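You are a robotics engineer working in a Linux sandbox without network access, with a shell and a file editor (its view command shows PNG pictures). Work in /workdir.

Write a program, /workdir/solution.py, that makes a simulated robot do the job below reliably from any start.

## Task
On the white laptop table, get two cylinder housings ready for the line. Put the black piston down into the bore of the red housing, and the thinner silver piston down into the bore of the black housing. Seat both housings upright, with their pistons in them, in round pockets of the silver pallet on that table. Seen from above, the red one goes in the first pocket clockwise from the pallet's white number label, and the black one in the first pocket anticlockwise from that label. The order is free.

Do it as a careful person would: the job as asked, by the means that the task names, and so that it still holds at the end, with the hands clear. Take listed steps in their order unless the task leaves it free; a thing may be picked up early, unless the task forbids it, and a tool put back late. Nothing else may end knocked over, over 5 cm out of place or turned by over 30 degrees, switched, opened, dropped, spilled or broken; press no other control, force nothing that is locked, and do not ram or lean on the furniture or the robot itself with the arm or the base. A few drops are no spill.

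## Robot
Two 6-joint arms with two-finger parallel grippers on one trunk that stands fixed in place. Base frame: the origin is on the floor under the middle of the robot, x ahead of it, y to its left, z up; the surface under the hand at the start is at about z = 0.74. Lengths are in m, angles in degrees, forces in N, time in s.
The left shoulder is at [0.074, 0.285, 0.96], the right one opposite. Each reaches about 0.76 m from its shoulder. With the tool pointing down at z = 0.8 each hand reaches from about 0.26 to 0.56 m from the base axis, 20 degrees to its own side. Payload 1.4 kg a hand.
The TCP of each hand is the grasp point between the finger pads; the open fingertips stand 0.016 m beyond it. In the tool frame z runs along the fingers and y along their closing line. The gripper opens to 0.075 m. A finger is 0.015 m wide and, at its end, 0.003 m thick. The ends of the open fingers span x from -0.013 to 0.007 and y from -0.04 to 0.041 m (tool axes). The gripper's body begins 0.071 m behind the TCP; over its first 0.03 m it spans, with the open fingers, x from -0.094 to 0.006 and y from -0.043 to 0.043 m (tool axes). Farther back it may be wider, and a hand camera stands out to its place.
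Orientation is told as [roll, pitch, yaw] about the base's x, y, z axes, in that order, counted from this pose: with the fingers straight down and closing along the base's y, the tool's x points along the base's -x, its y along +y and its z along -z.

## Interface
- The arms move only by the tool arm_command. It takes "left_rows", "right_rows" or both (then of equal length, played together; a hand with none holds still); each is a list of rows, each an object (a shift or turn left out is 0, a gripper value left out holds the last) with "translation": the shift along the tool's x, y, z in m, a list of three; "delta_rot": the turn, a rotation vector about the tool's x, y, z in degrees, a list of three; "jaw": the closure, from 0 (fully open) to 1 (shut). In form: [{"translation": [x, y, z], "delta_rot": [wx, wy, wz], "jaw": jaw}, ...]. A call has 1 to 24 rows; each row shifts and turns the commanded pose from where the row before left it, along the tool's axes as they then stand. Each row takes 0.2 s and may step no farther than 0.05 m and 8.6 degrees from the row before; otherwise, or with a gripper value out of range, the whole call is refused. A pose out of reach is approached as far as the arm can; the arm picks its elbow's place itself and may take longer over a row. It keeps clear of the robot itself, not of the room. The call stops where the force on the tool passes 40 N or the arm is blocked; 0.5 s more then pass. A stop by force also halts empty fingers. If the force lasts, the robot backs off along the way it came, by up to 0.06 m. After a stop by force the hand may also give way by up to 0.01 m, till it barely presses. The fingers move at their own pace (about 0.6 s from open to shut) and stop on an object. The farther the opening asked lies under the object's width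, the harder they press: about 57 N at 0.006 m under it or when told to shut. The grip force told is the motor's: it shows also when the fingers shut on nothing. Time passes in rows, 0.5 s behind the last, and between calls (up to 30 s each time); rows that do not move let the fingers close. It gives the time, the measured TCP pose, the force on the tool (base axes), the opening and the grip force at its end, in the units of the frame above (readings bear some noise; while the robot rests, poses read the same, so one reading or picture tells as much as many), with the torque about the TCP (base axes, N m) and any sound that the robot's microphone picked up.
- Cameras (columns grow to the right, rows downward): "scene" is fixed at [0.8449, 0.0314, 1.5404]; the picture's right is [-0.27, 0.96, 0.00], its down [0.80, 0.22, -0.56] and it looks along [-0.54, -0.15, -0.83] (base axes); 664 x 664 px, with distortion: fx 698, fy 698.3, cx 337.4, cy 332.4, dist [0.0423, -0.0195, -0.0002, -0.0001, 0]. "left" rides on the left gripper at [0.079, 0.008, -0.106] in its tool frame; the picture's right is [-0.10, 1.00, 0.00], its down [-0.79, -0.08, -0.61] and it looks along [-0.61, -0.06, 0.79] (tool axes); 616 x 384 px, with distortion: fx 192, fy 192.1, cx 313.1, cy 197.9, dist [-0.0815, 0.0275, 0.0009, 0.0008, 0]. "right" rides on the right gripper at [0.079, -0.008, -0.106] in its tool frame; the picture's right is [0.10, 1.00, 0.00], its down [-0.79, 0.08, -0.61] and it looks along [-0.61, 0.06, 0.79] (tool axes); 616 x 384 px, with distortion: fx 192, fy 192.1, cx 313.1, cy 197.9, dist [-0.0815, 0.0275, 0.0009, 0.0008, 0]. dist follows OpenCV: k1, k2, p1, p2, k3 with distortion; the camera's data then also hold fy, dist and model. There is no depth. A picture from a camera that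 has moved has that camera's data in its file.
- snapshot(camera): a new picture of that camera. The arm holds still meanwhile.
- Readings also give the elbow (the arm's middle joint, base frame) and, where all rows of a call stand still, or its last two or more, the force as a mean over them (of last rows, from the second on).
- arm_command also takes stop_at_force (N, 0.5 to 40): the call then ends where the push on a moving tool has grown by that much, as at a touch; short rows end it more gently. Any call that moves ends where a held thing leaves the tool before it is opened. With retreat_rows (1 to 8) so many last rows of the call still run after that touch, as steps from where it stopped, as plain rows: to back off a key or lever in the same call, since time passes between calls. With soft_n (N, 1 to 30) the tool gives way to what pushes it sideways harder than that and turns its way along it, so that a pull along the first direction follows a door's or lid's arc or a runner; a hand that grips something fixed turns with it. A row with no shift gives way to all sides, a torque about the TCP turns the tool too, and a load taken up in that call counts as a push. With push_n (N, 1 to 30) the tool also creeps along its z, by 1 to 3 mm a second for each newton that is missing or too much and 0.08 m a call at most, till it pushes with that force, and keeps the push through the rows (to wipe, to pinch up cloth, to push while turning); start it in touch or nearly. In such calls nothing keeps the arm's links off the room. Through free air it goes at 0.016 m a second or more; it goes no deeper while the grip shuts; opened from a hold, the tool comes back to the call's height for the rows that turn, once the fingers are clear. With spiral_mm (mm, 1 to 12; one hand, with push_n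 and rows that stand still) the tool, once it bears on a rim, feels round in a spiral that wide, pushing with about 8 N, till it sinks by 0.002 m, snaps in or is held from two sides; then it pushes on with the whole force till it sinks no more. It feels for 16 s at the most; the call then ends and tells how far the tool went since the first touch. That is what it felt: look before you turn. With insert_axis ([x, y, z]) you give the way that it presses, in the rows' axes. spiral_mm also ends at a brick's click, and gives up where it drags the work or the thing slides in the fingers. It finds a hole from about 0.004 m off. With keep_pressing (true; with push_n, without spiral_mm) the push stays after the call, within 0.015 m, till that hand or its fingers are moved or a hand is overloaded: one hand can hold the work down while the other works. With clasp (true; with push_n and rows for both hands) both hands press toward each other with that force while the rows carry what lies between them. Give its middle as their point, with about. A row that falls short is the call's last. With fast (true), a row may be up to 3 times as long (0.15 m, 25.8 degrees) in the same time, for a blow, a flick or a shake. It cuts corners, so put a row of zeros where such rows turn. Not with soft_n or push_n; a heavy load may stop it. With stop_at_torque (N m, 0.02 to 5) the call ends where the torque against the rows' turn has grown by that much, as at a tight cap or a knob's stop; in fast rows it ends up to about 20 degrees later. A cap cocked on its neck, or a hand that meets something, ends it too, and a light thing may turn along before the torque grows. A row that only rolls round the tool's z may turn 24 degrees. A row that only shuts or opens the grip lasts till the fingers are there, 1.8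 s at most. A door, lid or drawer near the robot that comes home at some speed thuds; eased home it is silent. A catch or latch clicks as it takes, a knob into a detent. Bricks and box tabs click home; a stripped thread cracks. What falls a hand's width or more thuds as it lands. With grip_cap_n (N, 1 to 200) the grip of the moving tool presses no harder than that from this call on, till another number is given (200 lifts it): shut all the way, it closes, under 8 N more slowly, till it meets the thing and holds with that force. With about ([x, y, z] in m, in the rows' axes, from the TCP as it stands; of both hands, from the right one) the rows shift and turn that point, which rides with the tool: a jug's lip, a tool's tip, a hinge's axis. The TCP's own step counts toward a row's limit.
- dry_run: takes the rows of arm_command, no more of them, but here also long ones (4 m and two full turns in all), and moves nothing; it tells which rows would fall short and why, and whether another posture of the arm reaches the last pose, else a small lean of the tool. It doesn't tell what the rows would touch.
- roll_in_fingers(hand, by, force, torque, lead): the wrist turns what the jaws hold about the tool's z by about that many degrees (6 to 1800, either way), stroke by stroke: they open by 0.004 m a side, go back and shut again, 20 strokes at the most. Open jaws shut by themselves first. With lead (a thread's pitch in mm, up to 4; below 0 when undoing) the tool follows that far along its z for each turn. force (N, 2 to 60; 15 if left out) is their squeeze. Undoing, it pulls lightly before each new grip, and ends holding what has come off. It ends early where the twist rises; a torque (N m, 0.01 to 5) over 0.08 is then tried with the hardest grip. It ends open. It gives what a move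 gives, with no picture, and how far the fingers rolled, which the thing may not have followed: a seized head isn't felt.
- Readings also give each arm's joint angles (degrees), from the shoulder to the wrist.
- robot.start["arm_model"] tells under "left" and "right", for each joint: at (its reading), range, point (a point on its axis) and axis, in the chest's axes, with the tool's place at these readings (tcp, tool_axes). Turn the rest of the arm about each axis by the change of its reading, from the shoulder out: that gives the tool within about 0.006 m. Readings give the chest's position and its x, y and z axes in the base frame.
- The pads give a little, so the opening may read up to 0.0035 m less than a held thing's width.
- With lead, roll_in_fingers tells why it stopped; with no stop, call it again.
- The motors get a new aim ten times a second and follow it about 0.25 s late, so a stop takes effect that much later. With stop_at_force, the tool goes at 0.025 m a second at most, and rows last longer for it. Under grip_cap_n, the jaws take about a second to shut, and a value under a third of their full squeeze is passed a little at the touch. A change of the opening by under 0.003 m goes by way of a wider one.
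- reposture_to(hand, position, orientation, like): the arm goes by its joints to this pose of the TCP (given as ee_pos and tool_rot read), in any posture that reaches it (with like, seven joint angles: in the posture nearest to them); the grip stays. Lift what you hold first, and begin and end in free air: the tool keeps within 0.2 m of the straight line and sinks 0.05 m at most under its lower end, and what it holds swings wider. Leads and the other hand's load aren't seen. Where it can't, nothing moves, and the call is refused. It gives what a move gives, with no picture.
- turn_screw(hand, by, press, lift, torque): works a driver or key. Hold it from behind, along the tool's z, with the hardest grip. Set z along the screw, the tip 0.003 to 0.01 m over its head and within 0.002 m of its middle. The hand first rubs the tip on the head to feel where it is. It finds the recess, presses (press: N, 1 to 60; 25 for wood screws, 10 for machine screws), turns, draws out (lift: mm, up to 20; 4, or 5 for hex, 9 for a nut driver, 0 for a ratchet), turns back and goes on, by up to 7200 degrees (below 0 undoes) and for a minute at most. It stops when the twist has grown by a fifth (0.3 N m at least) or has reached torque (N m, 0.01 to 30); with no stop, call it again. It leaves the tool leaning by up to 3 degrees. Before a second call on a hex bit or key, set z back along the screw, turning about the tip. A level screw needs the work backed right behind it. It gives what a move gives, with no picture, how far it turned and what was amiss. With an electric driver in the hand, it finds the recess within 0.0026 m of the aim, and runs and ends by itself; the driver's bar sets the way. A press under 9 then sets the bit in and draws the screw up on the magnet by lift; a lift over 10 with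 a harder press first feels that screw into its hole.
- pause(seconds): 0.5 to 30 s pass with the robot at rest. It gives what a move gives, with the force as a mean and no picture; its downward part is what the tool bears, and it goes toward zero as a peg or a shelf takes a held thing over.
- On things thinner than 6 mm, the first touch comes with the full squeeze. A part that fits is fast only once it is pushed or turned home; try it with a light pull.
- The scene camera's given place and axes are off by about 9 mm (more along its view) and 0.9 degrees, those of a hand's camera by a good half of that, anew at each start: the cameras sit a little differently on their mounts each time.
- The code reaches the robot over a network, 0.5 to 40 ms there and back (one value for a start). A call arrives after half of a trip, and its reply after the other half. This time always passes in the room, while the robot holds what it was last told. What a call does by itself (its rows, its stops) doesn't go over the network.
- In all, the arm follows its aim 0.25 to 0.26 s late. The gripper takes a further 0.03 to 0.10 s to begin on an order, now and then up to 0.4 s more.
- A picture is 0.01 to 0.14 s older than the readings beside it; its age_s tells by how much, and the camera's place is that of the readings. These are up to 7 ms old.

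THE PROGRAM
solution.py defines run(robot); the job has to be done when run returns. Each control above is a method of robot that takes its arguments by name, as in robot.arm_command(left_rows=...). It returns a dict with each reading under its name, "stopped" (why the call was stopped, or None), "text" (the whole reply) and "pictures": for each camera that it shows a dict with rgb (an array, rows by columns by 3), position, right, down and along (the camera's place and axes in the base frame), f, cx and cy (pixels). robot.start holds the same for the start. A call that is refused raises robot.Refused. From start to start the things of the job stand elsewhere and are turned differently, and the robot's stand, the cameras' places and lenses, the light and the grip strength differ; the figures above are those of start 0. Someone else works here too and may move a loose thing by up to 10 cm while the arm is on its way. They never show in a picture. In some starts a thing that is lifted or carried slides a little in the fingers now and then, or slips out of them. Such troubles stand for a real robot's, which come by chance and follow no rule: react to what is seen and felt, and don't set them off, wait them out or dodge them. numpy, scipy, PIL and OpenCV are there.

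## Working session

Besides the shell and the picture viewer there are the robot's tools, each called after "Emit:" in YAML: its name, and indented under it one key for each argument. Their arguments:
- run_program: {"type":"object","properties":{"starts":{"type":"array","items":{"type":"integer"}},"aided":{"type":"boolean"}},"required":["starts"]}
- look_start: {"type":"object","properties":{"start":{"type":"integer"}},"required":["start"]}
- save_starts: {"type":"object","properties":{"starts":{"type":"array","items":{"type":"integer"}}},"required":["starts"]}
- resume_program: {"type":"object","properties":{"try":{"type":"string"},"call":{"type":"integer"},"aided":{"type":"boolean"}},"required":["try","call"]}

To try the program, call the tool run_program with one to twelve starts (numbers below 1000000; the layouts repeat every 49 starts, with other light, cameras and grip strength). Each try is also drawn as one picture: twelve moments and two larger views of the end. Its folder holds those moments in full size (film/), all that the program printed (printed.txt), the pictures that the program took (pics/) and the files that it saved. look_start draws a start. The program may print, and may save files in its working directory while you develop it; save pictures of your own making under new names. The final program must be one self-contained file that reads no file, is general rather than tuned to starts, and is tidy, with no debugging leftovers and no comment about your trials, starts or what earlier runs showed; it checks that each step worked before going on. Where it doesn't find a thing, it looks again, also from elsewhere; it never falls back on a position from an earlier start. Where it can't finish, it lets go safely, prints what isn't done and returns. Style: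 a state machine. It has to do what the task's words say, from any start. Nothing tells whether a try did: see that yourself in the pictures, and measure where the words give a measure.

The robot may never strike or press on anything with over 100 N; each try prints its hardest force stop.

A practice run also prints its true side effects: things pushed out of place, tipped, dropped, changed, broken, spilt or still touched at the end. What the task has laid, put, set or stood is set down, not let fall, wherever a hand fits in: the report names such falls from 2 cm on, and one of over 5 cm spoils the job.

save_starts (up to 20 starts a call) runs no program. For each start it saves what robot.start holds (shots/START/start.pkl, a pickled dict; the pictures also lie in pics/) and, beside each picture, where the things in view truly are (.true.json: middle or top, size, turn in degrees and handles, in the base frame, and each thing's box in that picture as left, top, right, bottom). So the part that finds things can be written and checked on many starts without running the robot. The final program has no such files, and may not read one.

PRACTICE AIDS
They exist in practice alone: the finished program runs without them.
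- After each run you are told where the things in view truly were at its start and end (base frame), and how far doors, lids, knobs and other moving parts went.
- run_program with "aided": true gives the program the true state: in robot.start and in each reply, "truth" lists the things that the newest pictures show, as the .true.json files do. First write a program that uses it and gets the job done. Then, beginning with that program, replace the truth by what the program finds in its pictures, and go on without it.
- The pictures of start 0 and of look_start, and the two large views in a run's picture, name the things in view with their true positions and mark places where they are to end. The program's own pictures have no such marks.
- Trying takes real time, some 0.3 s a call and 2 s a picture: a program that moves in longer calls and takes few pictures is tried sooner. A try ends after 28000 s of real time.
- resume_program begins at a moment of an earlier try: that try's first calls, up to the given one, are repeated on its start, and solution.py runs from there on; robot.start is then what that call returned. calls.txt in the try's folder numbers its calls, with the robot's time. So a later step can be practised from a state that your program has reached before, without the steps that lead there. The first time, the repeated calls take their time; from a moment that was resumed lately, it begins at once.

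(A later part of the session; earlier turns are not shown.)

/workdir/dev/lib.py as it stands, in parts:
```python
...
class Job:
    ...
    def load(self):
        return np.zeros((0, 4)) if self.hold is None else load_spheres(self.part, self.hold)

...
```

```bash
cd /workdir; ls; ls dev dev/src; wc -l dev/src/*.py
```

```text
dev
pics
runs
shots
solution.py
start0
dev:
brief.sh
build.py
cam.py
cells.pkl
common.py
d1.py
d2.py
d3.py
d4.py
d5.py
dbg.py
f1.py
f2.py
f3.py
f4.py
f5.py
f6.py
f7.py
finger.npy
fingfit.pkl
fit0.py
g1.py
g2.py
g3.py
g4.py
k1.py
kin.py
l1.py
lay.py
lib.py
mounts.pkl
o0.txt
o1.txt
p1.py
p2.py
p3.py
p4.py
palavg.npy
palavg.py
pl.py
plot.py
r1.py
r2.py
r3.py
r4.py
reach.py
sim.py
src
summ.py
t1.pkl
t1.py
t2.pkl
t2.py
t3.py
t4.py
t5.py
v1.py
v2.py
viz.py
x1.py
x2.py
x3.py
x4.py
xlib.py

dev/src:
00_head.py
10_kinematics.py
20_edges.py
30_shapes.py
40_arm.py
50_find.py
55_world.py
60_plan.py
65_watch.py
70_job.py
  103 dev/src/00_head.py
   73 dev/src/10_kinematics.py
  169 dev/src/20_edges.py
  198 dev/src/30_shapes.py
  168 dev/src/40_arm.py
  138 dev/src/50_find.py
   90 dev/src/55_world.py
  266 dev/src/60_plan.py
  104 dev/src/65_watch.py
  356 dev/src/70_job.py
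 1665 total
```

```bash
cd /workdir; cat > /tmp/an13.py <<'E'
import pickle,numpy as np
np.set_printoptions(precision=2,suppress=True,linewidth=200)
for s in (26,35,13):
    d=pickle.load(open(f'runs/013_start{s}/out.pkl','rb'))
    print('start',s,len(d))
    rows=[]
    for e in d:
        r=[]
        for x in e:
            r+=list(np.ravel(x))
        rows.append(r)
    a=np.array(rows,float)
    for r in (.40,.58):
        for v in range(6):
            m=a[(abs(a[:,0]-r)<.01)&(a[:,1]==v)]
            if len(m): print(r,v,len(m),'mean',m[:,-3:].mean(0),'std',m[:,-3:].std(0),' jstd',m[:,2:8].std(0))
E
python /tmp/an13.py
```

```text
start 26 60
0.4 0 5 mean [-0.61  0.32 -1.16] std [0.78 0.25 0.57]  jstd [0.04 0.12 0.09 0.14 0.08 0.13]
0.4 1 5 mean [ 0.42  0.35 -0.8 ] std [0.97 0.96 1.66]  jstd [0.11 0.23 0.23 0.13 0.07 0.18]
0.4 2 5 mean [-1.48  0.2  -1.68] std [1.02 0.38 0.72]  jstd [0.07 0.11 0.18 0.07 0.08 0.12]
0.4 3 5 mean [-0.72  0.08 -1.38] std [1.18 0.53 0.35]  jstd [0.07 0.11 0.2  0.2  0.09 0.16]
0.4 4 5 mean [-0.32 -0.1  -0.94] std [0.66 0.44 0.91]  jstd [0.08 0.09 0.16 0.09 0.04 0.05]
0.4 5 5 mean [-1.58  0.22 -0.76] std [0.62 0.56 1.19]  jstd [0.13 0.12 0.29 0.25 0.18 0.17]
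0.58 0 5 mean [-0.65 -0.45 -4.86] std [2.23 0.62 5.11]  jstd [0.08 0.18 0.77 0.39 0.12 0.11]
0.58 1 5 mean [ 0.96  0.02 -0.3 ] std [0.95 0.56 1.98]  jstd [0.08 0.39 0.63 0.43 0.09 0.06]
0.58 2 5 mean [-0.71  0.46 -2.88] std [0.56 0.75 2.89]  jstd [0.06 0.33 0.35 0.31 0.08 0.02]
0.58 3 5 mean [-0.41 -0.16 -1.56] std [0.56 0.58 1.86]  jstd [0.07 0.16 0.43 0.4  0.1  0.13]
0.58 4 5 mean [-1.01 -0.14 -4.7 ] std [0.66 0.4  2.3 ]  jstd [0.06 0.21 0.24 0.19 0.09 0.04]
0.58 5 5 mean [-0.69 -0.72 -1.88] std [0.96 1.3  2.27]  jstd [0.14 0.17 0.26 0.26 0.07 0.13]
start 35 60
0.4 0 5 mean [-0.06  0.77 -1.04] std [1.38 0.35 0.96]  jstd [0.06 0.2  0.37 0.28 0.1  0.08]
0.4 1 5 mean [0.97 0.53 0.38] std [0.72 1.19 1.17]  jstd [0.17 0.23 0.16 0.21 0.14 0.15]
0.4 2 5 mean [-0.44  0.68 -1.08] std [1.02 0.76 1.13]  jstd [0.1  0.16 0.33 0.14 0.08 0.11]
0.4 3 5 mean [-0.55  0.1  -1.46] std [0.64 0.54 1.81]  jstd [0.08 0.11 0.3  0.37 0.1  0.08]
0.4 4 5 mean [-0.91  0.81 -1.6 ] std [1.07 0.87 1.01]  jstd [0.09 0.18 0.19 0.22 0.07 0.15]
0.4 5 5 mean [-1.15  0.99 -0.66] std [0.95 0.4  1.35]  jstd [0.07 0.34 0.41 0.32 0.11 0.1 ]
0.58 0 5 mean [-1.24 -0.21 -1.84] std [1.03 0.56 1.73]  jstd [0.05 0.16 0.56 0.33 0.09 0.13]
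0.58 1 5 mean [0.8  0.49 2.68] std [1.83 0.84 2.26]  jstd [0.09 0.29 0.82 0.42 0.11 0.06]
0.58 2 5 mean [-0.39  0.2  -1.22] std [0.63 0.86 3.83]  jstd [0.08 0.34 0.29 0.34 0.11 0.13]
0.58 3 5 mean [ 1.7  -0.44  1.8 ] std [1.26 0.38 1.97]  jstd [0.04 0.29 0.6  0.29 0.09 0.07]
0.58 4 5 mean [-0.44 -0.15 -1.86] std [0.23 0.69 1.39]  jstd [0.09 0.26 0.3  0.2  0.15 0.1 ]
0.58 5 5 mean [-0.99 -0.33 -2.08] std [0.9  1.47 2.63]  jstd [0.15 0.2  0.37 0.25 0.15 0.17]
start 13 60
0.4 0 5 mean [-0.76  0.59 -0.82] std [0.97 0.71 0.83]  jstd [0.14 0.12 0.22 0.2  0.09 0.07]
0.4 1 5 mean [0.31 0.44 0.42] std [0.96 0.32 1.52]  jstd [0.04 0.24 0.12 0.19 0.04 0.08]
0.4 2 5 mean [-0.59  0.53 -0.8 ] std [0.7  0.66 1.12]  jstd [0.1  0.17 0.22 0.15 0.01 0.09]
0.4 3 5 mean [-0.32  0.5  -0.36] std [0.3  0.32 0.62]  jstd [0.05 0.1  0.06 0.08 0.1  0.05]
0.4 4 5 mean [-0.82  0.53 -0.82] std [0.41 0.11 0.61]  jstd [0.03 0.11 0.12 0.06 0.11 0.13]
0.4 5 5 mean [-1.49  0.73 -0.24] std [0.25 0.35 0.89]  jstd [0.06 0.15 0.07 0.1  0.08 0.06]
0.58 0 5 mean [-1.78  0.72 -1.9 ] std [0.38 0.74 1.75]  jstd [0.08 0.24 0.4  0.32 0.05 0.1 ]
0.58 1 5 mean [-1.31  1.12  1.88] std [0.52 0.34 2.09]  jstd [0.04 0.24 0.25 0.16 0.05 0.13]
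0.58 2 5 mean [-1.17  1.56 -1.04] std [0.51 0.59 2.79]  jstd [0.07 0.32 0.13 0.12 0.1  0.08]
0.58 3 5 mean [-0.97  1.05 -1.2 ] std [0.56 0.33 1.51]  jstd [0.05 0.14 0.17 0.2  0.09 0.11]
0.58 4 5 mean [-1.44  1.12 -1.3 ] std [0.54 0.49 1.28]  jstd [0.04 0.23 0.31 0.15 0.12 0.06]
0.58 5 5 mean [-2.25  0.52  0.12] std [0.63 1.   1.31]  jstd [0.1  0.19 0.22 0.23 0.1  0.18]
```

```bash
cd /workdir/dev/src; cat 00_head.py 10_kinematics.py 20_edges.py
```

```text
"""Put two pistons into their cylinder housings and seat the housings in the pallet.

Lengths are in metres and angles in radians. Poses are 4 x 4 matrices in the base frame.
"""
import copy
import functools
import itertools
from collections import Counter
from dataclasses import dataclass, replace

import cv2
import numpy as np
from scipy import sparse
from scipy.sparse.csgraph import dijkstra

DEG = np.pi / 180
MM = 0.001
X, Y, Z = np.eye(3)
TABLE_Z = 0.74


# ---------------------------------------------------------------- geometry

def turn(vector):
    """Rotation matrix of a rotation vector."""
    return cv2.Rodrigues(np.array(vector, float))[0]


def turn_of(rotation):
    """Rotation vector of a rotation matrix."""
    return cv2.Rodrigues(np.ascontiguousarray(rotation))[0].ravel()


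def frame(origin=(0, 0, 0), rotation=np.eye(3)):
    """A pose, or an array of them."""
    pose = np.zeros(np.broadcast_shapes(np.shape(origin)[:-1], np.shape(rotation)[:-2]) + (4, 4))
    pose[..., :3, :3], pose[..., :3, 3], pose[..., 3, 3] = rotation, origin, 1
    return pose


def inverse(pose):
    return frame(-pose[:3, 3] @ pose[:3, :3], pose[:3, :3].T)


def carry(pose, points):
    """Points given in the frame `pose`, in the frame that `pose` is given in."""
    return np.asarray(points) @ pose[:3, :3].T + pose[:3, 3]


def shifted(pose, shift):
    return frame(pose[..., :3, 3] + shift, pose[..., :3, :3])


def twisted(pose, twist):
    """The pose shifted by twist[:3] and turned about its own origin by twist[3:]."""
    return frame(pose[:3, 3] + twist[:3], turn(twist[3:]) @ pose[:3, :3])


def twist_between(start, end):
    return np.r_[end[:3, 3] - start[:3, 3], turn_of(end[:3, :3] @ start[:3, :3].T)]


def length(vectors):
    return np.linalg.norm(vectors, axis=-1)


def unit(vectors):
    return vectors / np.maximum(length(vectors), 1e-12)[..., None]


def heading(angle):
    return np.stack([np.cos(angle), np.sin(angle), 0 * angle], -1)


def angle_between(a, b):
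    return np.arccos(np.clip(np.sum(unit(a) * unit(b), -1), -1, 1))


def bearing(vector):
    return np.arctan2(vector[..., 1], vector[..., 0])


def levelled(pose, z):
    """The level pose at height z that has this pose's place and heading."""
    return frame([*pose[:2, 3], z], turn(bearing(pose[:2, 0]) * Z))


def upright_to(axis):
    """The shortest rotation that takes z to an axis."""
    return turn(heading(bearing(axis) + 90 * DEG) * angle_between(Z, axis))


def tilt_of(pose):
    return angle_between(pose[:3, 2], Z)


def grid(*axes):
    return np.stack(np.meshgrid(*axes, indexing="ij"), -1).reshape(-1, len(axes))


def span(half, step):
    count = int(round(half / step))
    return np.arange(-count, count + 1) * step
# ---------------------------------------------------------------- kinematics
# Joints are counted as on the right arm: swing, shoulder, elbow, wrist pitch, wrist yaw, roll.

SHOULDER_OUT, SHOULDER_Z = 0.02, 0.96
UPPER_ARM = 0.264
FOREARM = np.array([0.245, 0.0, 0.06])
WRIST_LINK = 0.074
TCP_FROM_WRIST = np.array([0.044, 0.0, 0.1663])
TOOL_AT_HOME = turn(90 * DEG * Y)
TOOL_DOWN = np.diag([-1.0, 1.0, -1.0])
JOINT_LOW = np.array([-140, -85, 20, -86, -80, -116]) * DEG
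JOINT_HIGH = np.array([140, 115, 170, 86, 80, 116]) * DEG


def turns(axis, angles):
    """Rotation matrices about a coordinate axis, for any array of angles."""
    skew = np.cross(np.eye(3), axis)
    angles = np.asarray(angles)[..., None, None]
    return np.eye(3) + np.sin(angles) * skew + (1 - np.cos(angles)) * (skew @ skew)


def link_frames(base, joints):
    """(origin, axes) of the six joints and of the tool; joints may be an array of postures."""
    swing, shoulder, elbow, pitch, yaw, roll = np.moveaxis(joints, -1, 0)
    steps = [(np.zeros(3), Z, swing), (SHOULDER_OUT * X, Y, shoulder), (UPPER_ARM * Z, Y, elbow - 90 * DEG),
             (FOREARM, Y, pitch), (WRIST_LINK * X, -Z, yaw), (np.zeros(3), X, roll)]
    origin, axes, links = base, np.eye(3), []
    for offset, axis, angle in steps:
        origin = origin + axes @ offset
        axes = axes @ turns(axis, angle)
        links.append((origin, axes))
    axes = axes @ TOOL_AT_HOME
    return links + [(origin + axes @ TCP_FROM_WRIST, axes)]


def tool_pose(base, joints):
    return frame(*link_frames(base, joints)[-1])


def jacobian(base, joints, point):
    """Shift and turn of a point that rides with the tool, per unit turn of each joint."""
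    links = link_frames(base, joints)
    axes = [rotation @ axis for (_, rotation), axis in zip(links, (Z, Y, Y, Y, -Z, X))]
    return np.array([np.r_[np.cross(axis, point - origin), axis] for (origin, _), axis in zip(links, axes)]).T


def solve_joints(base, poses, stretch=False):
    """Elbow-up joint angles for a tool pose or an array of them; where the arm is too short, nan or stretched out."""
    rotation = poses[..., :3, :3]
    wrist = poses[..., :3, 3] - rotation @ TCP_FROM_WRIST - base
    swing = np.arctan2(wrist[..., 1], wrist[..., 0])
    rest = turns(Z, -swing) @ rotation @ TOOL_AT_HOME.T
    slope = np.arctan2(-rest[..., 2, 0], rest[..., 0, 0])
    yaw = -np.arcsin(np.clip(rest[..., 1, 0], -1, 1))
    roll = np.arctan2(-rest[..., 1, 2], rest[..., 1, 1])
    out = length(wrist[..., :2]) - SHOULDER_OUT - WRIST_LINK * np.cos(slope)
    up = wrist[..., 2] + WRIST_LINK * np.sin(slope)
    forearm = length(FOREARM)
    cosine = (out ** 2 + up ** 2 - UPPER_ARM ** 2 - forearm ** 2) / (2 * UPPER_ARM * forearm)
    bend = np.arccos(np.clip(cosine, -1, 1) if stretch else np.where(np.abs(cosine) <= 1, cosine, np.nan))
    shoulder = np.arctan2(out, up) - np.arctan2(forearm * np.sin(bend), UPPER_ARM + forearm * np.cos(bend))
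    elbow = bend + np.arctan2(FOREARM[2], FOREARM[0])
    return np.stack([swing, shoulder, elbow, slope - shoulder - elbow + 90 * DEG, yaw, roll], -1)


def joint_room(joints):
    """How far the tightest joint is from its limit; negative where the posture is out of reach."""
    return np.nan_to_num(np.minimum(joints - JOINT_LOW, JOINT_HIGH - joints).min(-1), nan=-1.0)


def tool_axes(azimuth, lean, roll):
    """Tool pointing down, rolled about its fingers, then leant so that they point toward `azimuth`."""
    return turns(Z, azimuth) @ turns(Y, -np.asarray(lean)) @ TOOL_DOWN @ turns(Z, roll)
# ---------------------------------------------------------------- pictures and outline fitting
# An outline is an array of edge samples: point, tangent, outward normal and the sign of the
# step in brightness along that normal (0 where either may show).

GREY = np.array([0.3, 0.5, 0.2], np.float32)
GAMMA = 2.2
CHANCE = 0.2                    # share of an outline that finds some edge wherever it is put


def camera_pose(picture):
    axes = np.array([picture["right"], picture["down"], picture["along"]]).T
    left, _, right = np.linalg.svd(axes)
    return frame(picture["position"], left @ right)


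class View:
    """A picture with its lens and the camera's pose; `hidden` marks what the fingers cover."""

    def __init__(self, picture, pose):
        self.rgb = picture["rgb"].astype(np.float32)
        self.light = (self.rgb / 255) ** GAMMA
        self.pose = pose
        self.focal = np.array([picture["f"], picture["fy"]])
        self.middle = np.array([picture["cx"], picture["cy"]])
        self.lens = np.array(picture["dist"], float)
        self.size = np.array(self.rgb.shape[1::-1])
        self.hidden = np.zeros(self.rgb.shape[:2], np.uint8)
        self.smoothed = functools.cache(lambda channel: cv2.GaussianBlur(self.rgb @ np.float32(channel), (0, 0), 0.8))

    @property
    def eye(self):
        return self.pose[:3, 3]

    def project(self, points):
        local = (points - self.eye) @ self.pose[:3, :3]
        x, y = (local[..., i] / np.maximum(local[..., 2], 1e-4) for i in (0, 1))
        k1, k2, p1, p2, k3 = self.lens
        r2 = np.minimum(x * x + y * y, 1.2 * np.sum((self.middle / self.focal) ** 2))
        gain = 1 + r2 * (k1 + r2 * (k2 + r2 * k3)) + 2 * (p1 * y + p2 * x).clip(-0.01, 0.01)
        return np.stack([x * gain + p2 * r2, y * gain + p1 * r2], -1) * self.focal + self.middle

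    def on_level(self, pixels, z):
        """Where the rays through these pixels meet the level plane at height z."""
        flat = (np.reshape(pixels, (-1, 1, 2)) - self.middle) / self.focal
        flat = cv2.undistortPoints(flat, np.eye(3), self.lens)[:, 0]
        rays = np.c_[flat, np.ones(len(flat))] @ self.pose[:3, :3].T
        return self.eye + rays * ((z - self.eye[2]) / np.minimum(rays[:, 2:], -1e-3))

    def shows(self, pixels, border=3):
        inside = np.all((pixels >= border) & (pixels < self.size - border), -1)
        columns, rows = np.moveaxis(np.clip(pixels, 0, self.size - 1).astype(int), -1, 0)
        return inside & (self.hidden[rows, columns] == 0)

    def hide(self, corners):
        """Mark what a convex body with these corners covers."""
        pixels = np.round(self.project(corners).clip(-2000, 2000)).astype(np.int32)
        self.hidden = cv2.fillConvexPoly(self.hidden.copy(), cv2.convexHull(pixels), 1)

    def without(self, parts):
        """A copy of the view in which these parts, given with their poses, are hidden too."""
        view = copy.copy(self)
        for part, pose in parts:
            part.hide(view, pose)
        return view

    def scale(self, point):
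        """Pixels per metre at a point."""
        return self.focal[0] / length(point - self.eye)


def sample(image, pixels, method=cv2.INTER_LINEAR):
    rows = np.atleast_2d(np.clip(pixels, -1e4, 1e4)).astype(np.float32)
    values = cv2.remap(image, rows.reshape(len(rows), -1, 2), None, method, borderMode=cv2.BORDER_REPLICATE)
    return values.reshape(pixels.shape[:-1] + image.shape[2:])


def ring(radius, z, count, sign, centre=(0, 0)):
    out = heading((np.arange(count) + 0.5) * 2 * np.pi / count)
    return np.c_[radius * out + [*centre, z], np.cross(Z, out), out, np.full(count, sign)]


def line(start, end, count, out, sign):
    start, end = np.array(start, float), np.array(end, float)
    points = start + np.outer((np.arange(count) + 0.5) / count, end - start)
    return np.c_[points, np.tile([*unit(end - start), *out, sign], (count, 1))]


def polygon(corners, spacing, sign):
    """Level polygon through corners given anticlockwise."""
    corners = np.c_[corners, np.zeros(len(corners))]
    return np.vstack([line(a, b, max(2, int(length(b - a) / spacing)), np.cross(unit(b - a), Z), sign)
                      for a, b in zip(corners, np.roll(corners, -1, 0))])


def in_picture(view, edges, pose):
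    """Edge samples as points in the room, as pixels, and as unit normals in the picture."""
    points = carry(pose, edges[:, :3])
    pixels = view.project(points)
    along, out = (view.project(points + 1e-4 * edges[:, i:i + 3] @ pose[:3, :3].T) - pixels for i in (3, 6))
    normals = unit(along)[:, ::-1] * [1, -1]
    return points, pixels, normals * np.sign(np.sum(normals * out, 1))[:, None]


def nearest_steps(light, pixels, normals, signs, reach):
    """Offset along each normal to the most telling step in brightness, and that step's height.

    The lens blurs light, not pixel values, so a step's middle is sought in linear light.
    """
    offsets = np.arange(-reach - 1.5, reach + 1.6, 0.5)
    rays = pixels[:, None] + offsets[:, None] * normals[:, None]
    sideways = (normals[:, ::-1] * [0.7, -0.7])[:, None]
    profile = sum(sample(light, rays + k * sideways, cv2.INTER_CUBIC) for k in (-1, 0, 1)) / 3
    shown = 255 * profile.clip(0) ** (1 / GAMMA)
    slope, height = profile[:, 2:] - profile[:, :-2], np.abs(shown[:, 3:-1] - shown[:, 1:-3])
    slope = np.where(signs[:, None] == 0, np.abs(slope), slope * signs[:, None])
    before, peak, after, offsets = slope[:, :-2], slope[:, 1:-1], slope[:, 2:], offsets[2:-2]
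    merit = height * ((peak >= before) & (peak >= after) & (peak > 0)) * np.exp(-0.5 * (offsets / reach) ** 2)
    best = (np.arange(len(pixels)), merit.argmax(1))
    bend = np.minimum((before - 2 * peak + after)[best], -1e-9)
    found = merit[best] > 0
    return found * (offsets[best[1]] + 0.25 * (before - after)[best] / bend), found * height[best]


@dataclass
class Fit:
    pose: np.ndarray
    covariance: np.ndarray      # of a twist of the pose
    support: float              # share of the visible samples that lie on an edge
    seen: float                 # share of the samples that are visible
    evidence: float             # samples on an edge, beyond what chance would give


def fit_outline(view, shape, guess, spread, axes=np.eye(3), reach=4.0):
    """Pose at which a shape's outline lies on the picture's edges.

    `spread` says how far the pose may be from the guess, along and about `axes`.
    """
    light = view.light @ shape.channel
    basis = np.kron(np.eye(2), axes)
    prior = basis @ np.diag(np.asarray(spread) ** -2.0) @ basis.T
    pose = guess
    for reach in (reach, reach, 0.5 * reach + 0.75, 1.5, 1.5, 1.5):
        edges = shape.outline(carry(inverse(pose), view.eye))
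        points, pixels, normals = in_picture(view, edges, pose)
        offsets, steps = nearest_steps(light, pixels, normals, edges[:, 9], reach)
        visible = view.shows(pixels)
        trust = visible * steps ** 2 / (steps ** 2 + shape.faint ** 2)
        moves = np.array([axis + 0 * points for axis in np.eye(3)] + [np.cross(axis, points - pose[:3, 3]) for axis in np.eye(3)])
        slopes = np.sum((view.project(points + 1e-5 * moves) - pixels) * normals, -1).T / 1e-5
        twist, pull = np.zeros(6), prior @ twist_between(pose, guess)
        for tolerance in np.array([1, 0.5, 0.25, 0.25, 0.25]) * reach:
            weights = trust / (1 + ((offsets - slopes @ twist) / tolerance) ** 2)
            information = slopes.T @ (slopes * weights[:, None]) / 0.5 ** 2 + prior
            twist = np.linalg.solve(information, slopes.T @ (weights * offsets) / 0.5 ** 2 + pull)
        pose = twisted(pose, twist)
    found, count = weights.sum(), visible.sum()
    return Fit(pose, np.linalg.inv(information), found / max(count, 1), visible.mean(), found - CHANCE * count)


def best_shift(view, shape, guess, shifts):
    """The guess moved by that one of the shifts at which its outline meets the most edges."""
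    image = view.smoothed(tuple(shape.channel))
    edges = shape.outline(carry(inverse(guess), view.eye))
    points, _, normals = in_picture(view, edges, guess)
    pixels = view.project(points + shifts[:, None])
    steps = sample(image, pixels + normals) - sample(image, pixels - normals)
    steps = np.where(edges[:, 9] == 0, 0.5 * np.abs(steps), steps * edges[:, 9])
    scores = np.sum((np.tanh(steps / (3 * shape.faint)) - CHANCE) * view.shows(pixels), 1)
    return shifted(guess, shifts[scores.argmax()]), scores.max()
```

```bash
cd /workdir/dev/src; cat 30_shapes.py 40_arm.py
```

```text
# ---------------------------------------------------------------- the things and their outlines

@dataclass(frozen=True)
class Turned:
    """A turned part: cylinders (radius, foot, top) stacked on its z axis, and rings on its top face."""
    colour: str
    kind: str
    cylinders: tuple
    rings: tuple                # (radius, sign)

    def __str__(self):
        return f"{self.colour} {self.kind}"

    @property
    def shiny(self):
        return self.colour == "silver"

    @property
    def channel(self):
        """The mix of colours in which its edges show best."""
        return Y.astype(np.float32) if self.colour == "red" else GREY

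    @property
    def faint(self):
        """A step in brightness that is only half believed."""
        return 3.0 if self.shiny else 6.0

    @property
    def radius(self):
        return self.cylinders[0][0]

    @property
    def height(self):
        return self.cylinders[-1][2]

    @property
    def lying_tilt(self):
        (radius, _, disc_top), (top_radius, _, top) = self.cylinders[0], self.cylinders[-1]
        return 90 * DEG + np.arctan2(radius - top_radius, top - disc_top)

    def middle(self, pose):
        return carry(pose, 0.5 * self.height * Z)

    def lowest(self, pose):
        """Height of its lowest point."""
        rise = pose[2, 2]
        spread = np.sqrt(max(1 - rise ** 2, 0))
        return pose[2, 3] + min(z * rise - radius * spread for radius, *ends in self.cylinders for z in ends)

    def resting(self, place, axis, floor):
        """Its pose with the middle over a place, the axis as given and the lowest point on a floor."""
        pose = frame(np.array([*place[:2], 0]) - 0.5 * self.height * axis, upright_to(axis))
        return shifted(pose, (floor - self.lowest(pose)) * Z)

    def resting_axes(self):
        """The ways it can come to rest: upright, upside down, on its side, or leaning on something."""
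        tilts = [(0, 1), (180 * DEG, 1), (self.lying_tilt, 16), (22 * DEG, 8)]
        return [np.sin(tilt) * heading(2 * np.pi * k / count) + np.cos(tilt) * Z
                for tilt, count in tilts for k in range(count)]

    def outline(self, eye):
        edges, distance = [], max(length(eye[:2]), 1e-6)
        for radius, foot, top in self.cylinders:
            for z, beyond in ((foot, eye[2] < foot), (top, eye[2] > top)):
                circle = ring(radius, z, int(12 + 1500 * radius), 1)
                crease = beyond & (circle[:, 6:8] @ eye[:2] > radius)
                if self.shiny and z == top:
                    circle[:, 9] = np.where(crease, -1, 0)
                elif z == foot > 0 and not self.shiny:
                    continue
                edges.append(circle if self.shiny else circle[~crease])
            if distance > radius and top - foot > 5 * MM:
                for side in (-1, 1):
                    out = heading(np.arctan2(eye[1], eye[0]) + side * np.arccos(radius / distance))
                    count = int(600 * (top - foot) * distance / length(eye)) + 1
                    edges.append(line(radius * out + foot * Z, radius * out + top * Z, count, out, int(not self.shiny)))
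        edges += [ring(radius, self.height, int(8 + 1500 * radius), sign) for radius, sign in self.rings]
        edges = np.vstack(edges)
        return edges[~self.covers(edges[:, :3], eye)]

    def covers(self, points, eye):
        """Whether the part stands between each point and the eye."""
        rays, covered = eye - points, np.zeros(len(points), bool)
        rise = np.where(np.abs(rays[:, 2]) < 1e-9, 1e-9, rays[:, 2])
        closest = -np.sum(points[:, :2] * rays[:, :2], 1) / np.maximum(length(rays[:, :2]) ** 2, 1e-12)
        for radius, foot, top in self.cylinders:
            ends = np.sort((np.array([[foot + 1e-5], [top - 1e-5]]) - points[:, 2]) / rise, 0).clip(0, 1)
            nearest = points + np.clip(closest, *ends)[:, None] * rays
            covered |= (ends[1] > ends[0]) & (length(nearest[:, :2]) < radius - 0.05 * MM)
        return covered

    def hide(self, view, pose):
        """Mark in a view what the part covers."""
        for radius, *ends in self.cylinders:
            view.hide(carry(pose, np.vstack([ring(radius + MM, z, 16, 0)[:, :3] for z in ends])))


HOUSING_BODY = ((19.9 * MM, 0, 25 * MM),)
BORE_FLOOR = 3 * MM
ROD = (4 * MM, 3 * MM, 24 * MM)
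RED_HOUSING = Turned("red", "housing", HOUSING_BODY, ((10.4 * MM, 1), (12.7 * MM, -1)))
BLACK_HOUSING = Turned("black", "housing", HOUSING_BODY, ((8.5 * MM, 1), (11.7 * MM, -1)))
SILVER_HOUSING = Turned("silver", "housing", HOUSING_BODY, ((10.4 * MM, 1), (12.7 * MM, -1)))
BLACK_PISTON = Turned("black", "piston", ((10 * MM, 0, 3 * MM), ROD), ())
SILVER_PISTON = Turned("silver", "piston", ((8 * MM, 0, 3 * MM), ROD), ((2.2 * MM, 1),))
PARTS = (RED_HOUSING, BLACK_HOUSING, SILVER_HOUSING, BLACK_PISTON, SILVER_PISTON)


@dataclass
class RodEnd:
    """What shows of a piston that is down in its bore."""
    piston: Turned
    channel, faint = np.float32([0.7, 0.2, 0.1]), 4.0

    def outline(self, eye):
        radius, _, top = ROD
        sign = -1 if self.piston.shiny else 1
        end = ring(radius, top, 20, sign)
        sides = [heading(bearing(eye) + side * 90 * DEG) for side in (-1, 1)]
        return np.vstack([end[end[:, 6:9] @ eye < 0]]
                         + [line(radius * out + top * Z, radius * out + (top - 6 * MM) * Z, 3, out, sign) for out in sides])


class Cell:
    """The fixed furniture, in a frame on the table under the end of the laptop's hinge.

    x runs along the hinge away from the laptop, y toward the front of the keyboard.
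    """
    channel, faint = GREY, 5.0
    table = np.array([[-570, -404], [410, -370], [385, 435], [-595, 401]]) * MM
    paper = np.array([[111, -298], [407, -288], [400, -77], [104, -87]]) * MM
    laptop = np.array([[-370, -12], [0, -12], [0, 250], [-370, 250]]) * MM
    laptop_height, table_thickness = 24 * MM, 28 * MM
    lead = np.array([[35, 162], [100, 167], [190, 182], [250, 187], [310, 181], [370, 159], [430, 118]]) * MM
    work_middle = np.array([180, 130, 0]) * MM

    @classmethod
    def outline(cls, eye):
        laptop = polygon(cls.laptop, 5 * MM, 1)
        laptop = laptop[laptop[:, 1] > cls.laptop[0, 1] + MM]
        laptop[:, 2] = cls.laptop_height * (np.sum((eye - laptop[:, :3]) * laptop[:, 6:9], 1) < 0)
        table = polygon(cls.table, 8 * MM, -1)
        table = table[table[:, 0] > -0.1]
        underside = table[np.sum((eye - table[:, :3]) * table[:, 6:9], 1) > 0.1]
        underside[:, 2], underside[:, 9] = -cls.table_thickness, 0
        return np.vstack([laptop, table, underside, polygon(cls.paper, 5 * MM, -1)])


class Pallet:
    """The pallet's top face; its x axis points at the number label."""
    channel, faint = GREY, 6.0
    top_z = 0.781
    half_size = np.array([62, 88.5]) * MM
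    pocket = np.array([34, 55.5]) * MM
    pocket_depth = 4 * MM
    edges = np.vstack(
        [ring(20.6 * MM, 0.25 * MM, 48, 1, (sx * 34 * MM, sy * 55.5 * MM)) for sx in (-1, 1) for sy in (-1, 1)]
        + [ring(4.1 * MM, 0, 12, 1, (sx * 11 * MM, sy * 72.5 * MM)) for sx in (-1, 1) for sy in (-1, 1)]
        + [ring(2.6 * MM, 0, 12, 1),
           polygon(np.array([[41, -23.2], [56.6, -23.2], [56.6, 27.2], [41, 27.2]]) * MM, 2 * MM, -1),
           polygon(np.array([[57.2, -71.3], [57.2, 71.3], [46.2, 82.3], [-46.2, 82.3], [-57.2, 71.3],
                             [-57.2, -71.3], [-46.2, -82.3], [46.2, -82.3]]) * MM, 4 * MM, 0)])

    @classmethod
    def outline(cls, eye):
        return cls.edges


@dataclass
class Fingers:
    """The two fingers at a given opening, in the tool frame."""
    width: float
    channel, faint = GREY, 8.0
    # One finger, with y counted outward from its pad: three corners of its back, three of its pad.
    corners = np.array([[6.8, 2.95, 15.4], [6.9, 7.65, -11.8], [7.2, 18.1, -37.3],
                        [-2.6, 0, 17.1], [-16.8, 0, 1.6], [-32.6, 0, -22.6]]) * MM

    def placed(self, points, side):
        return (points + 0.5 * self.width * Y) * [1, side, 1]

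    def outline(self, eye):
        edges = []
        for side in (-1, 1):
            corners = self.placed(self.corners, side)
            for first, count, out in ((0, 12, 1), (1, 10, 1), (3, 5, -1), (4, 8, -1)):
                start, step = corners[first], corners[first + 1] - corners[first]
                edges.append(line(start + 0.12 * step, start + 0.85 * step, count, side * out * Y, 1))
            tip = corners[0] - side * 1.4 * MM * Y
            edges.append(line(tip - 0.3 * MM * Y, tip + 0.3 * MM * Y, 3, Z, 1))
        return np.vstack(edges)

    def hide(self, view, tool):
        """Mark in a hand camera's view what the fingers cover."""
        root = np.array([[7, 32, -66], [7, 0, -66], [-75, 0, -66], [7, 0, -12]]) * MM
        tip = np.r_[self.corners[[0, 1, 3, 4]], [[6.7 * MM, 0, 15.3 * MM], root[3]]]
        for side, block in itertools.product((-1, 1), (tip, np.r_[self.corners[[1, 2, 4, 5]], root])):
            view.hide(carry(tool, self.placed(block, side)))
        view.hidden = cv2.dilate(view.hidden, np.ones((4, 4), np.uint8))
# ---------------------------------------------------------------- one arm

FULL_OPEN = 0.075
GRIP_FORCE = 30
ROW_SHIFT, ROW_TURN, ROWS_A_CALL = 0.04, 8 * DEG, 24
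STICTION = np.array([0.22, 0.7, 0.6, 0.4, 0.3, 0.25]) * DEG     # how far a joint trails its aim
SWING, WRIST_YAW, ROLL = 0, 4, 5


class Interrupted(Exception):
    """A move ended early: the arm met something, fell short or lost what it held."""


class Arm:
    """Moves one arm and keeps an estimate of how its true pose differs from the readings.

    `offsets` holds what is to be added to the six joint readings and to the x and y of the shoulder.
    """

    def __init__(self, robot, side):
        self.robot, self.side = robot, side
        self.shoulder = np.array([*robot.start["arm_model"][side]["point"][0][:2], SHOULDER_Z])
        self.take(robot.start)
        self.aim, self.droop = self.read.copy(), np.zeros(6)
        self.mount = inverse(tool_pose(self.shoulder, self.read)) @ camera_pose(robot.start["pictures"][side])
        self.offsets = np.zeros(8)
        self.doubt = np.diag([3 * DEG] * 6 + [0.015] * 2) ** 2
        self.last_seen_at = self.read
        self.calibrated = False

    def take(self, reply):
        roll, pitch, yaw = np.radians(reply[self.side + "_tool_rot"])
        rotation = turn(yaw * Z) @ turn(pitch * Y) @ turn(roll * X) @ TOOL_DOWN
        self.read = solve_joints(self.shoulder, frame(reply[self.side + "_ee_pos"], rotation), stretch=True)
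        self.width = reply[self.side + "_width"]

    @property
    def base(self):
        return self.shoulder + [*self.offsets[6:], 0]

    @property
    def joints(self):
        return self.read + self.offsets[:6]

    @property
    def tool(self):
        return tool_pose(self.base, self.joints)

    def room(self, postures):
        return joint_room(postures - self.offsets[:6])

    def posture(self, tool):
        """Joint angles for a pose of the tool, or for the nearest that the stretched arm reaches."""
        joints = solve_joints(self.base, tool, stretch=True)
        return np.clip(joints - self.offsets[:6], JOINT_LOW, JOINT_HIGH) + self.offsets[:6]

    def play(self, rows, **options):
        try:
            reply = self.robot.arm_command(**{self.side + "_rows": rows}, **options)
        except self.robot.Refused as refusal:
            raise Interrupted(str(refusal)) from refusal
        self.take(reply)
        if reply["stopped"] or "out of reach" in reply["text"]:
            self.aim = self.read + self.droop
            raise Interrupted(reply["stopped"] or "out of reach")

    def command(self, aims):
        """Play joint aims, one a row."""
        for first in range(0, len(aims), ROWS_A_CALL):
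            batch = aims[first:first + ROWS_A_CALL]
            poses = [tool_pose(self.shoulder, aim) for aim in [self.aim, *batch]]
            steps = [inverse(before) @ after for before, after in zip(poses, poses[1:])]
            self.play([{"translation": step[:3, 3].tolist(), "delta_rot": (turn_of(step[:3, :3]) / DEG).tolist()} for step in steps])
            self.aim = batch[-1]

    def rows_to(self, start, end, pace):
        """Joint aims on the straight line between two postures, in steps that a row may take."""
        for count in itertools.count(1):
            aims = np.linspace(start, end, count + 1)
            origins, axes = link_frames(self.shoulder, aims)[-1]
            cosines = (np.sum(axes[1:] * axes[:-1], (1, 2)) - 1) / 2
            if length(np.diff(origins, axis=0)).max() <= pace * ROW_SHIFT and cosines.min() >= np.cos(pace * ROW_TURN):
                return list(aims[1:])

    def travel(self, postures, pace, frozen=()):
        """Go through true postures, aiming past each by what the joints' friction holds back."""
        aims, before = [self.aim], self.joints
        for posture in postures:
            aim = posture - self.offsets[:6] + self.droop + STICTION * np.tanh((posture - before) / (0.15 * DEG))
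            aim[list(frozen)] = (self.read + self.droop)[list(frozen)]
            aims += self.rows_to(aims[-1], aim, pace)
            before = posture
        self.command(aims[1:])

    def move(self, tool, pace=0.3):
        """Take the tool to a pose nearby on a straight line."""
        start = self.tool
        twist = twist_between(start, tool)
        shares = np.linspace(0, 1, int(length(twist[:3]) / 0.015) + 2)[1:]
        self.travel([self.posture(twisted(start, share * twist)) for share in shares], pace)

    def settle(self, tool):
        """Shake the joints about a pose in free air till they rest on it, and learn how far they droop there."""
        wanted = self.posture(tool) - self.offsets[:6]
        aim = wanted + self.droop
        swings = np.linspace(2, 0.7, 8) * (-1) ** np.arange(8)
        self.command(self.rows_to(self.aim, aim, 0.3) + list(aim + np.outer(swings, STICTION)) + [aim])
        self.droop = self.droop + 0.7 * (wanted - self.read)

    def nudge(self, point, goal, direction):
        """Bring a point of the tool frame level with a goal along one direction, by shaking a single joint."""
        for _ in range(4):
            place = carry(self.tool, point)
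            error = (goal - place) @ direction
            if abs(error) < 0.4 * MM:
                break
            joint = WRIST_YAW if abs(error) < 4 * MM else SWING
            step = error / (jacobian(self.base, self.joints, place)[:3, joint] @ direction)
            aims = np.tile(self.read + self.droop, (7, 1))
            aims[:, joint] += step + np.sign(step) * STICTION[joint] * np.array([3, -2.6, 2.3, -1.9, 1.6, -1.2, 0])
            self.command(list(aims))

    def set_opening(self, opening):
        """Ease the joints' strain, so that nothing jerks, then move the fingers and wait for them."""
        self.command(self.rows_to(self.aim, self.read + self.droop, 0.5))
        row = {"jaw": float(np.clip(1 - opening / FULL_OPEN, 0, 1))}
        for _ in range(5):
            before = self.width
            self.play([row], grip_cap_n=GRIP_FORCE)
            if abs(self.width - opening) < 1.5 * MM or abs(self.width - before) < 0.4 * MM:
                break

    def look(self):
        picture = self.robot.snapshot(camera=self.side)["pictures"][self.side]
        moved = length((self.read - self.last_seen_at) * [1, 1, 1, 1, 1, 0.5])
        self.doubt[:6, :6] += np.eye(6) * ((0.05 * DEG) ** 2 + (0.02 * moved) ** 2)
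        self.last_seen_at = self.read
        view = View(picture, self.tool @ self.mount)
        Fingers(self.width).hide(view, self.tool)
        return view

    def correct(self, view, fit, truth, known, noise):
        """Improve the offsets by a fit whose true pose is known in some components of its twist.

        The view is moved with the arm, and the fit's pose is returned as it then stands.
        """
        seen = inverse(view.pose) @ fit.pose
        slopes = np.c_[jacobian(self.base, self.joints, fit.pose[:3, 3]), np.eye(6, 2)][known]
        spread = slopes @ self.doubt @ slopes.T + (fit.covariance + np.diag(noise) ** 2)[np.ix_(known, known)]
        gain = self.doubt @ slopes.T @ np.linalg.inv(spread)
        self.offsets = self.offsets + gain @ twist_between(fit.pose, truth)[known]
        self.doubt = self.doubt - gain @ slopes @ self.doubt
        view.pose = self.tool @ self.mount
        return view.pose @ seen

    def find_mount(self, view):
        """Place the camera on the hand from where it sees the open fingers; whether they were clear."""
        fingers, bare = Fingers(self.width), copy.copy(view)
        bare.pose, bare.hidden = self.mount, 0 * view.hidden
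        shifts = grid(span(0.016, MM), span(0.016, MM), span(0.012, 3 * MM)) @ self.mount[:3, :3].T
        guess, _ = best_shift(bare, fingers, frame(), shifts)
        fit = fit_outline(bare, fingers, guess, [0.01] * 3 + [0.3 * DEG] * 3, reach=3)
        if fit.support < 0.55:
            return False
        self.mount = inverse(fit.pose) @ self.mount
        view.pose, view.hidden = self.tool @ self.mount, bare.hidden
        fingers.hide(view, self.tool)
        return True
```

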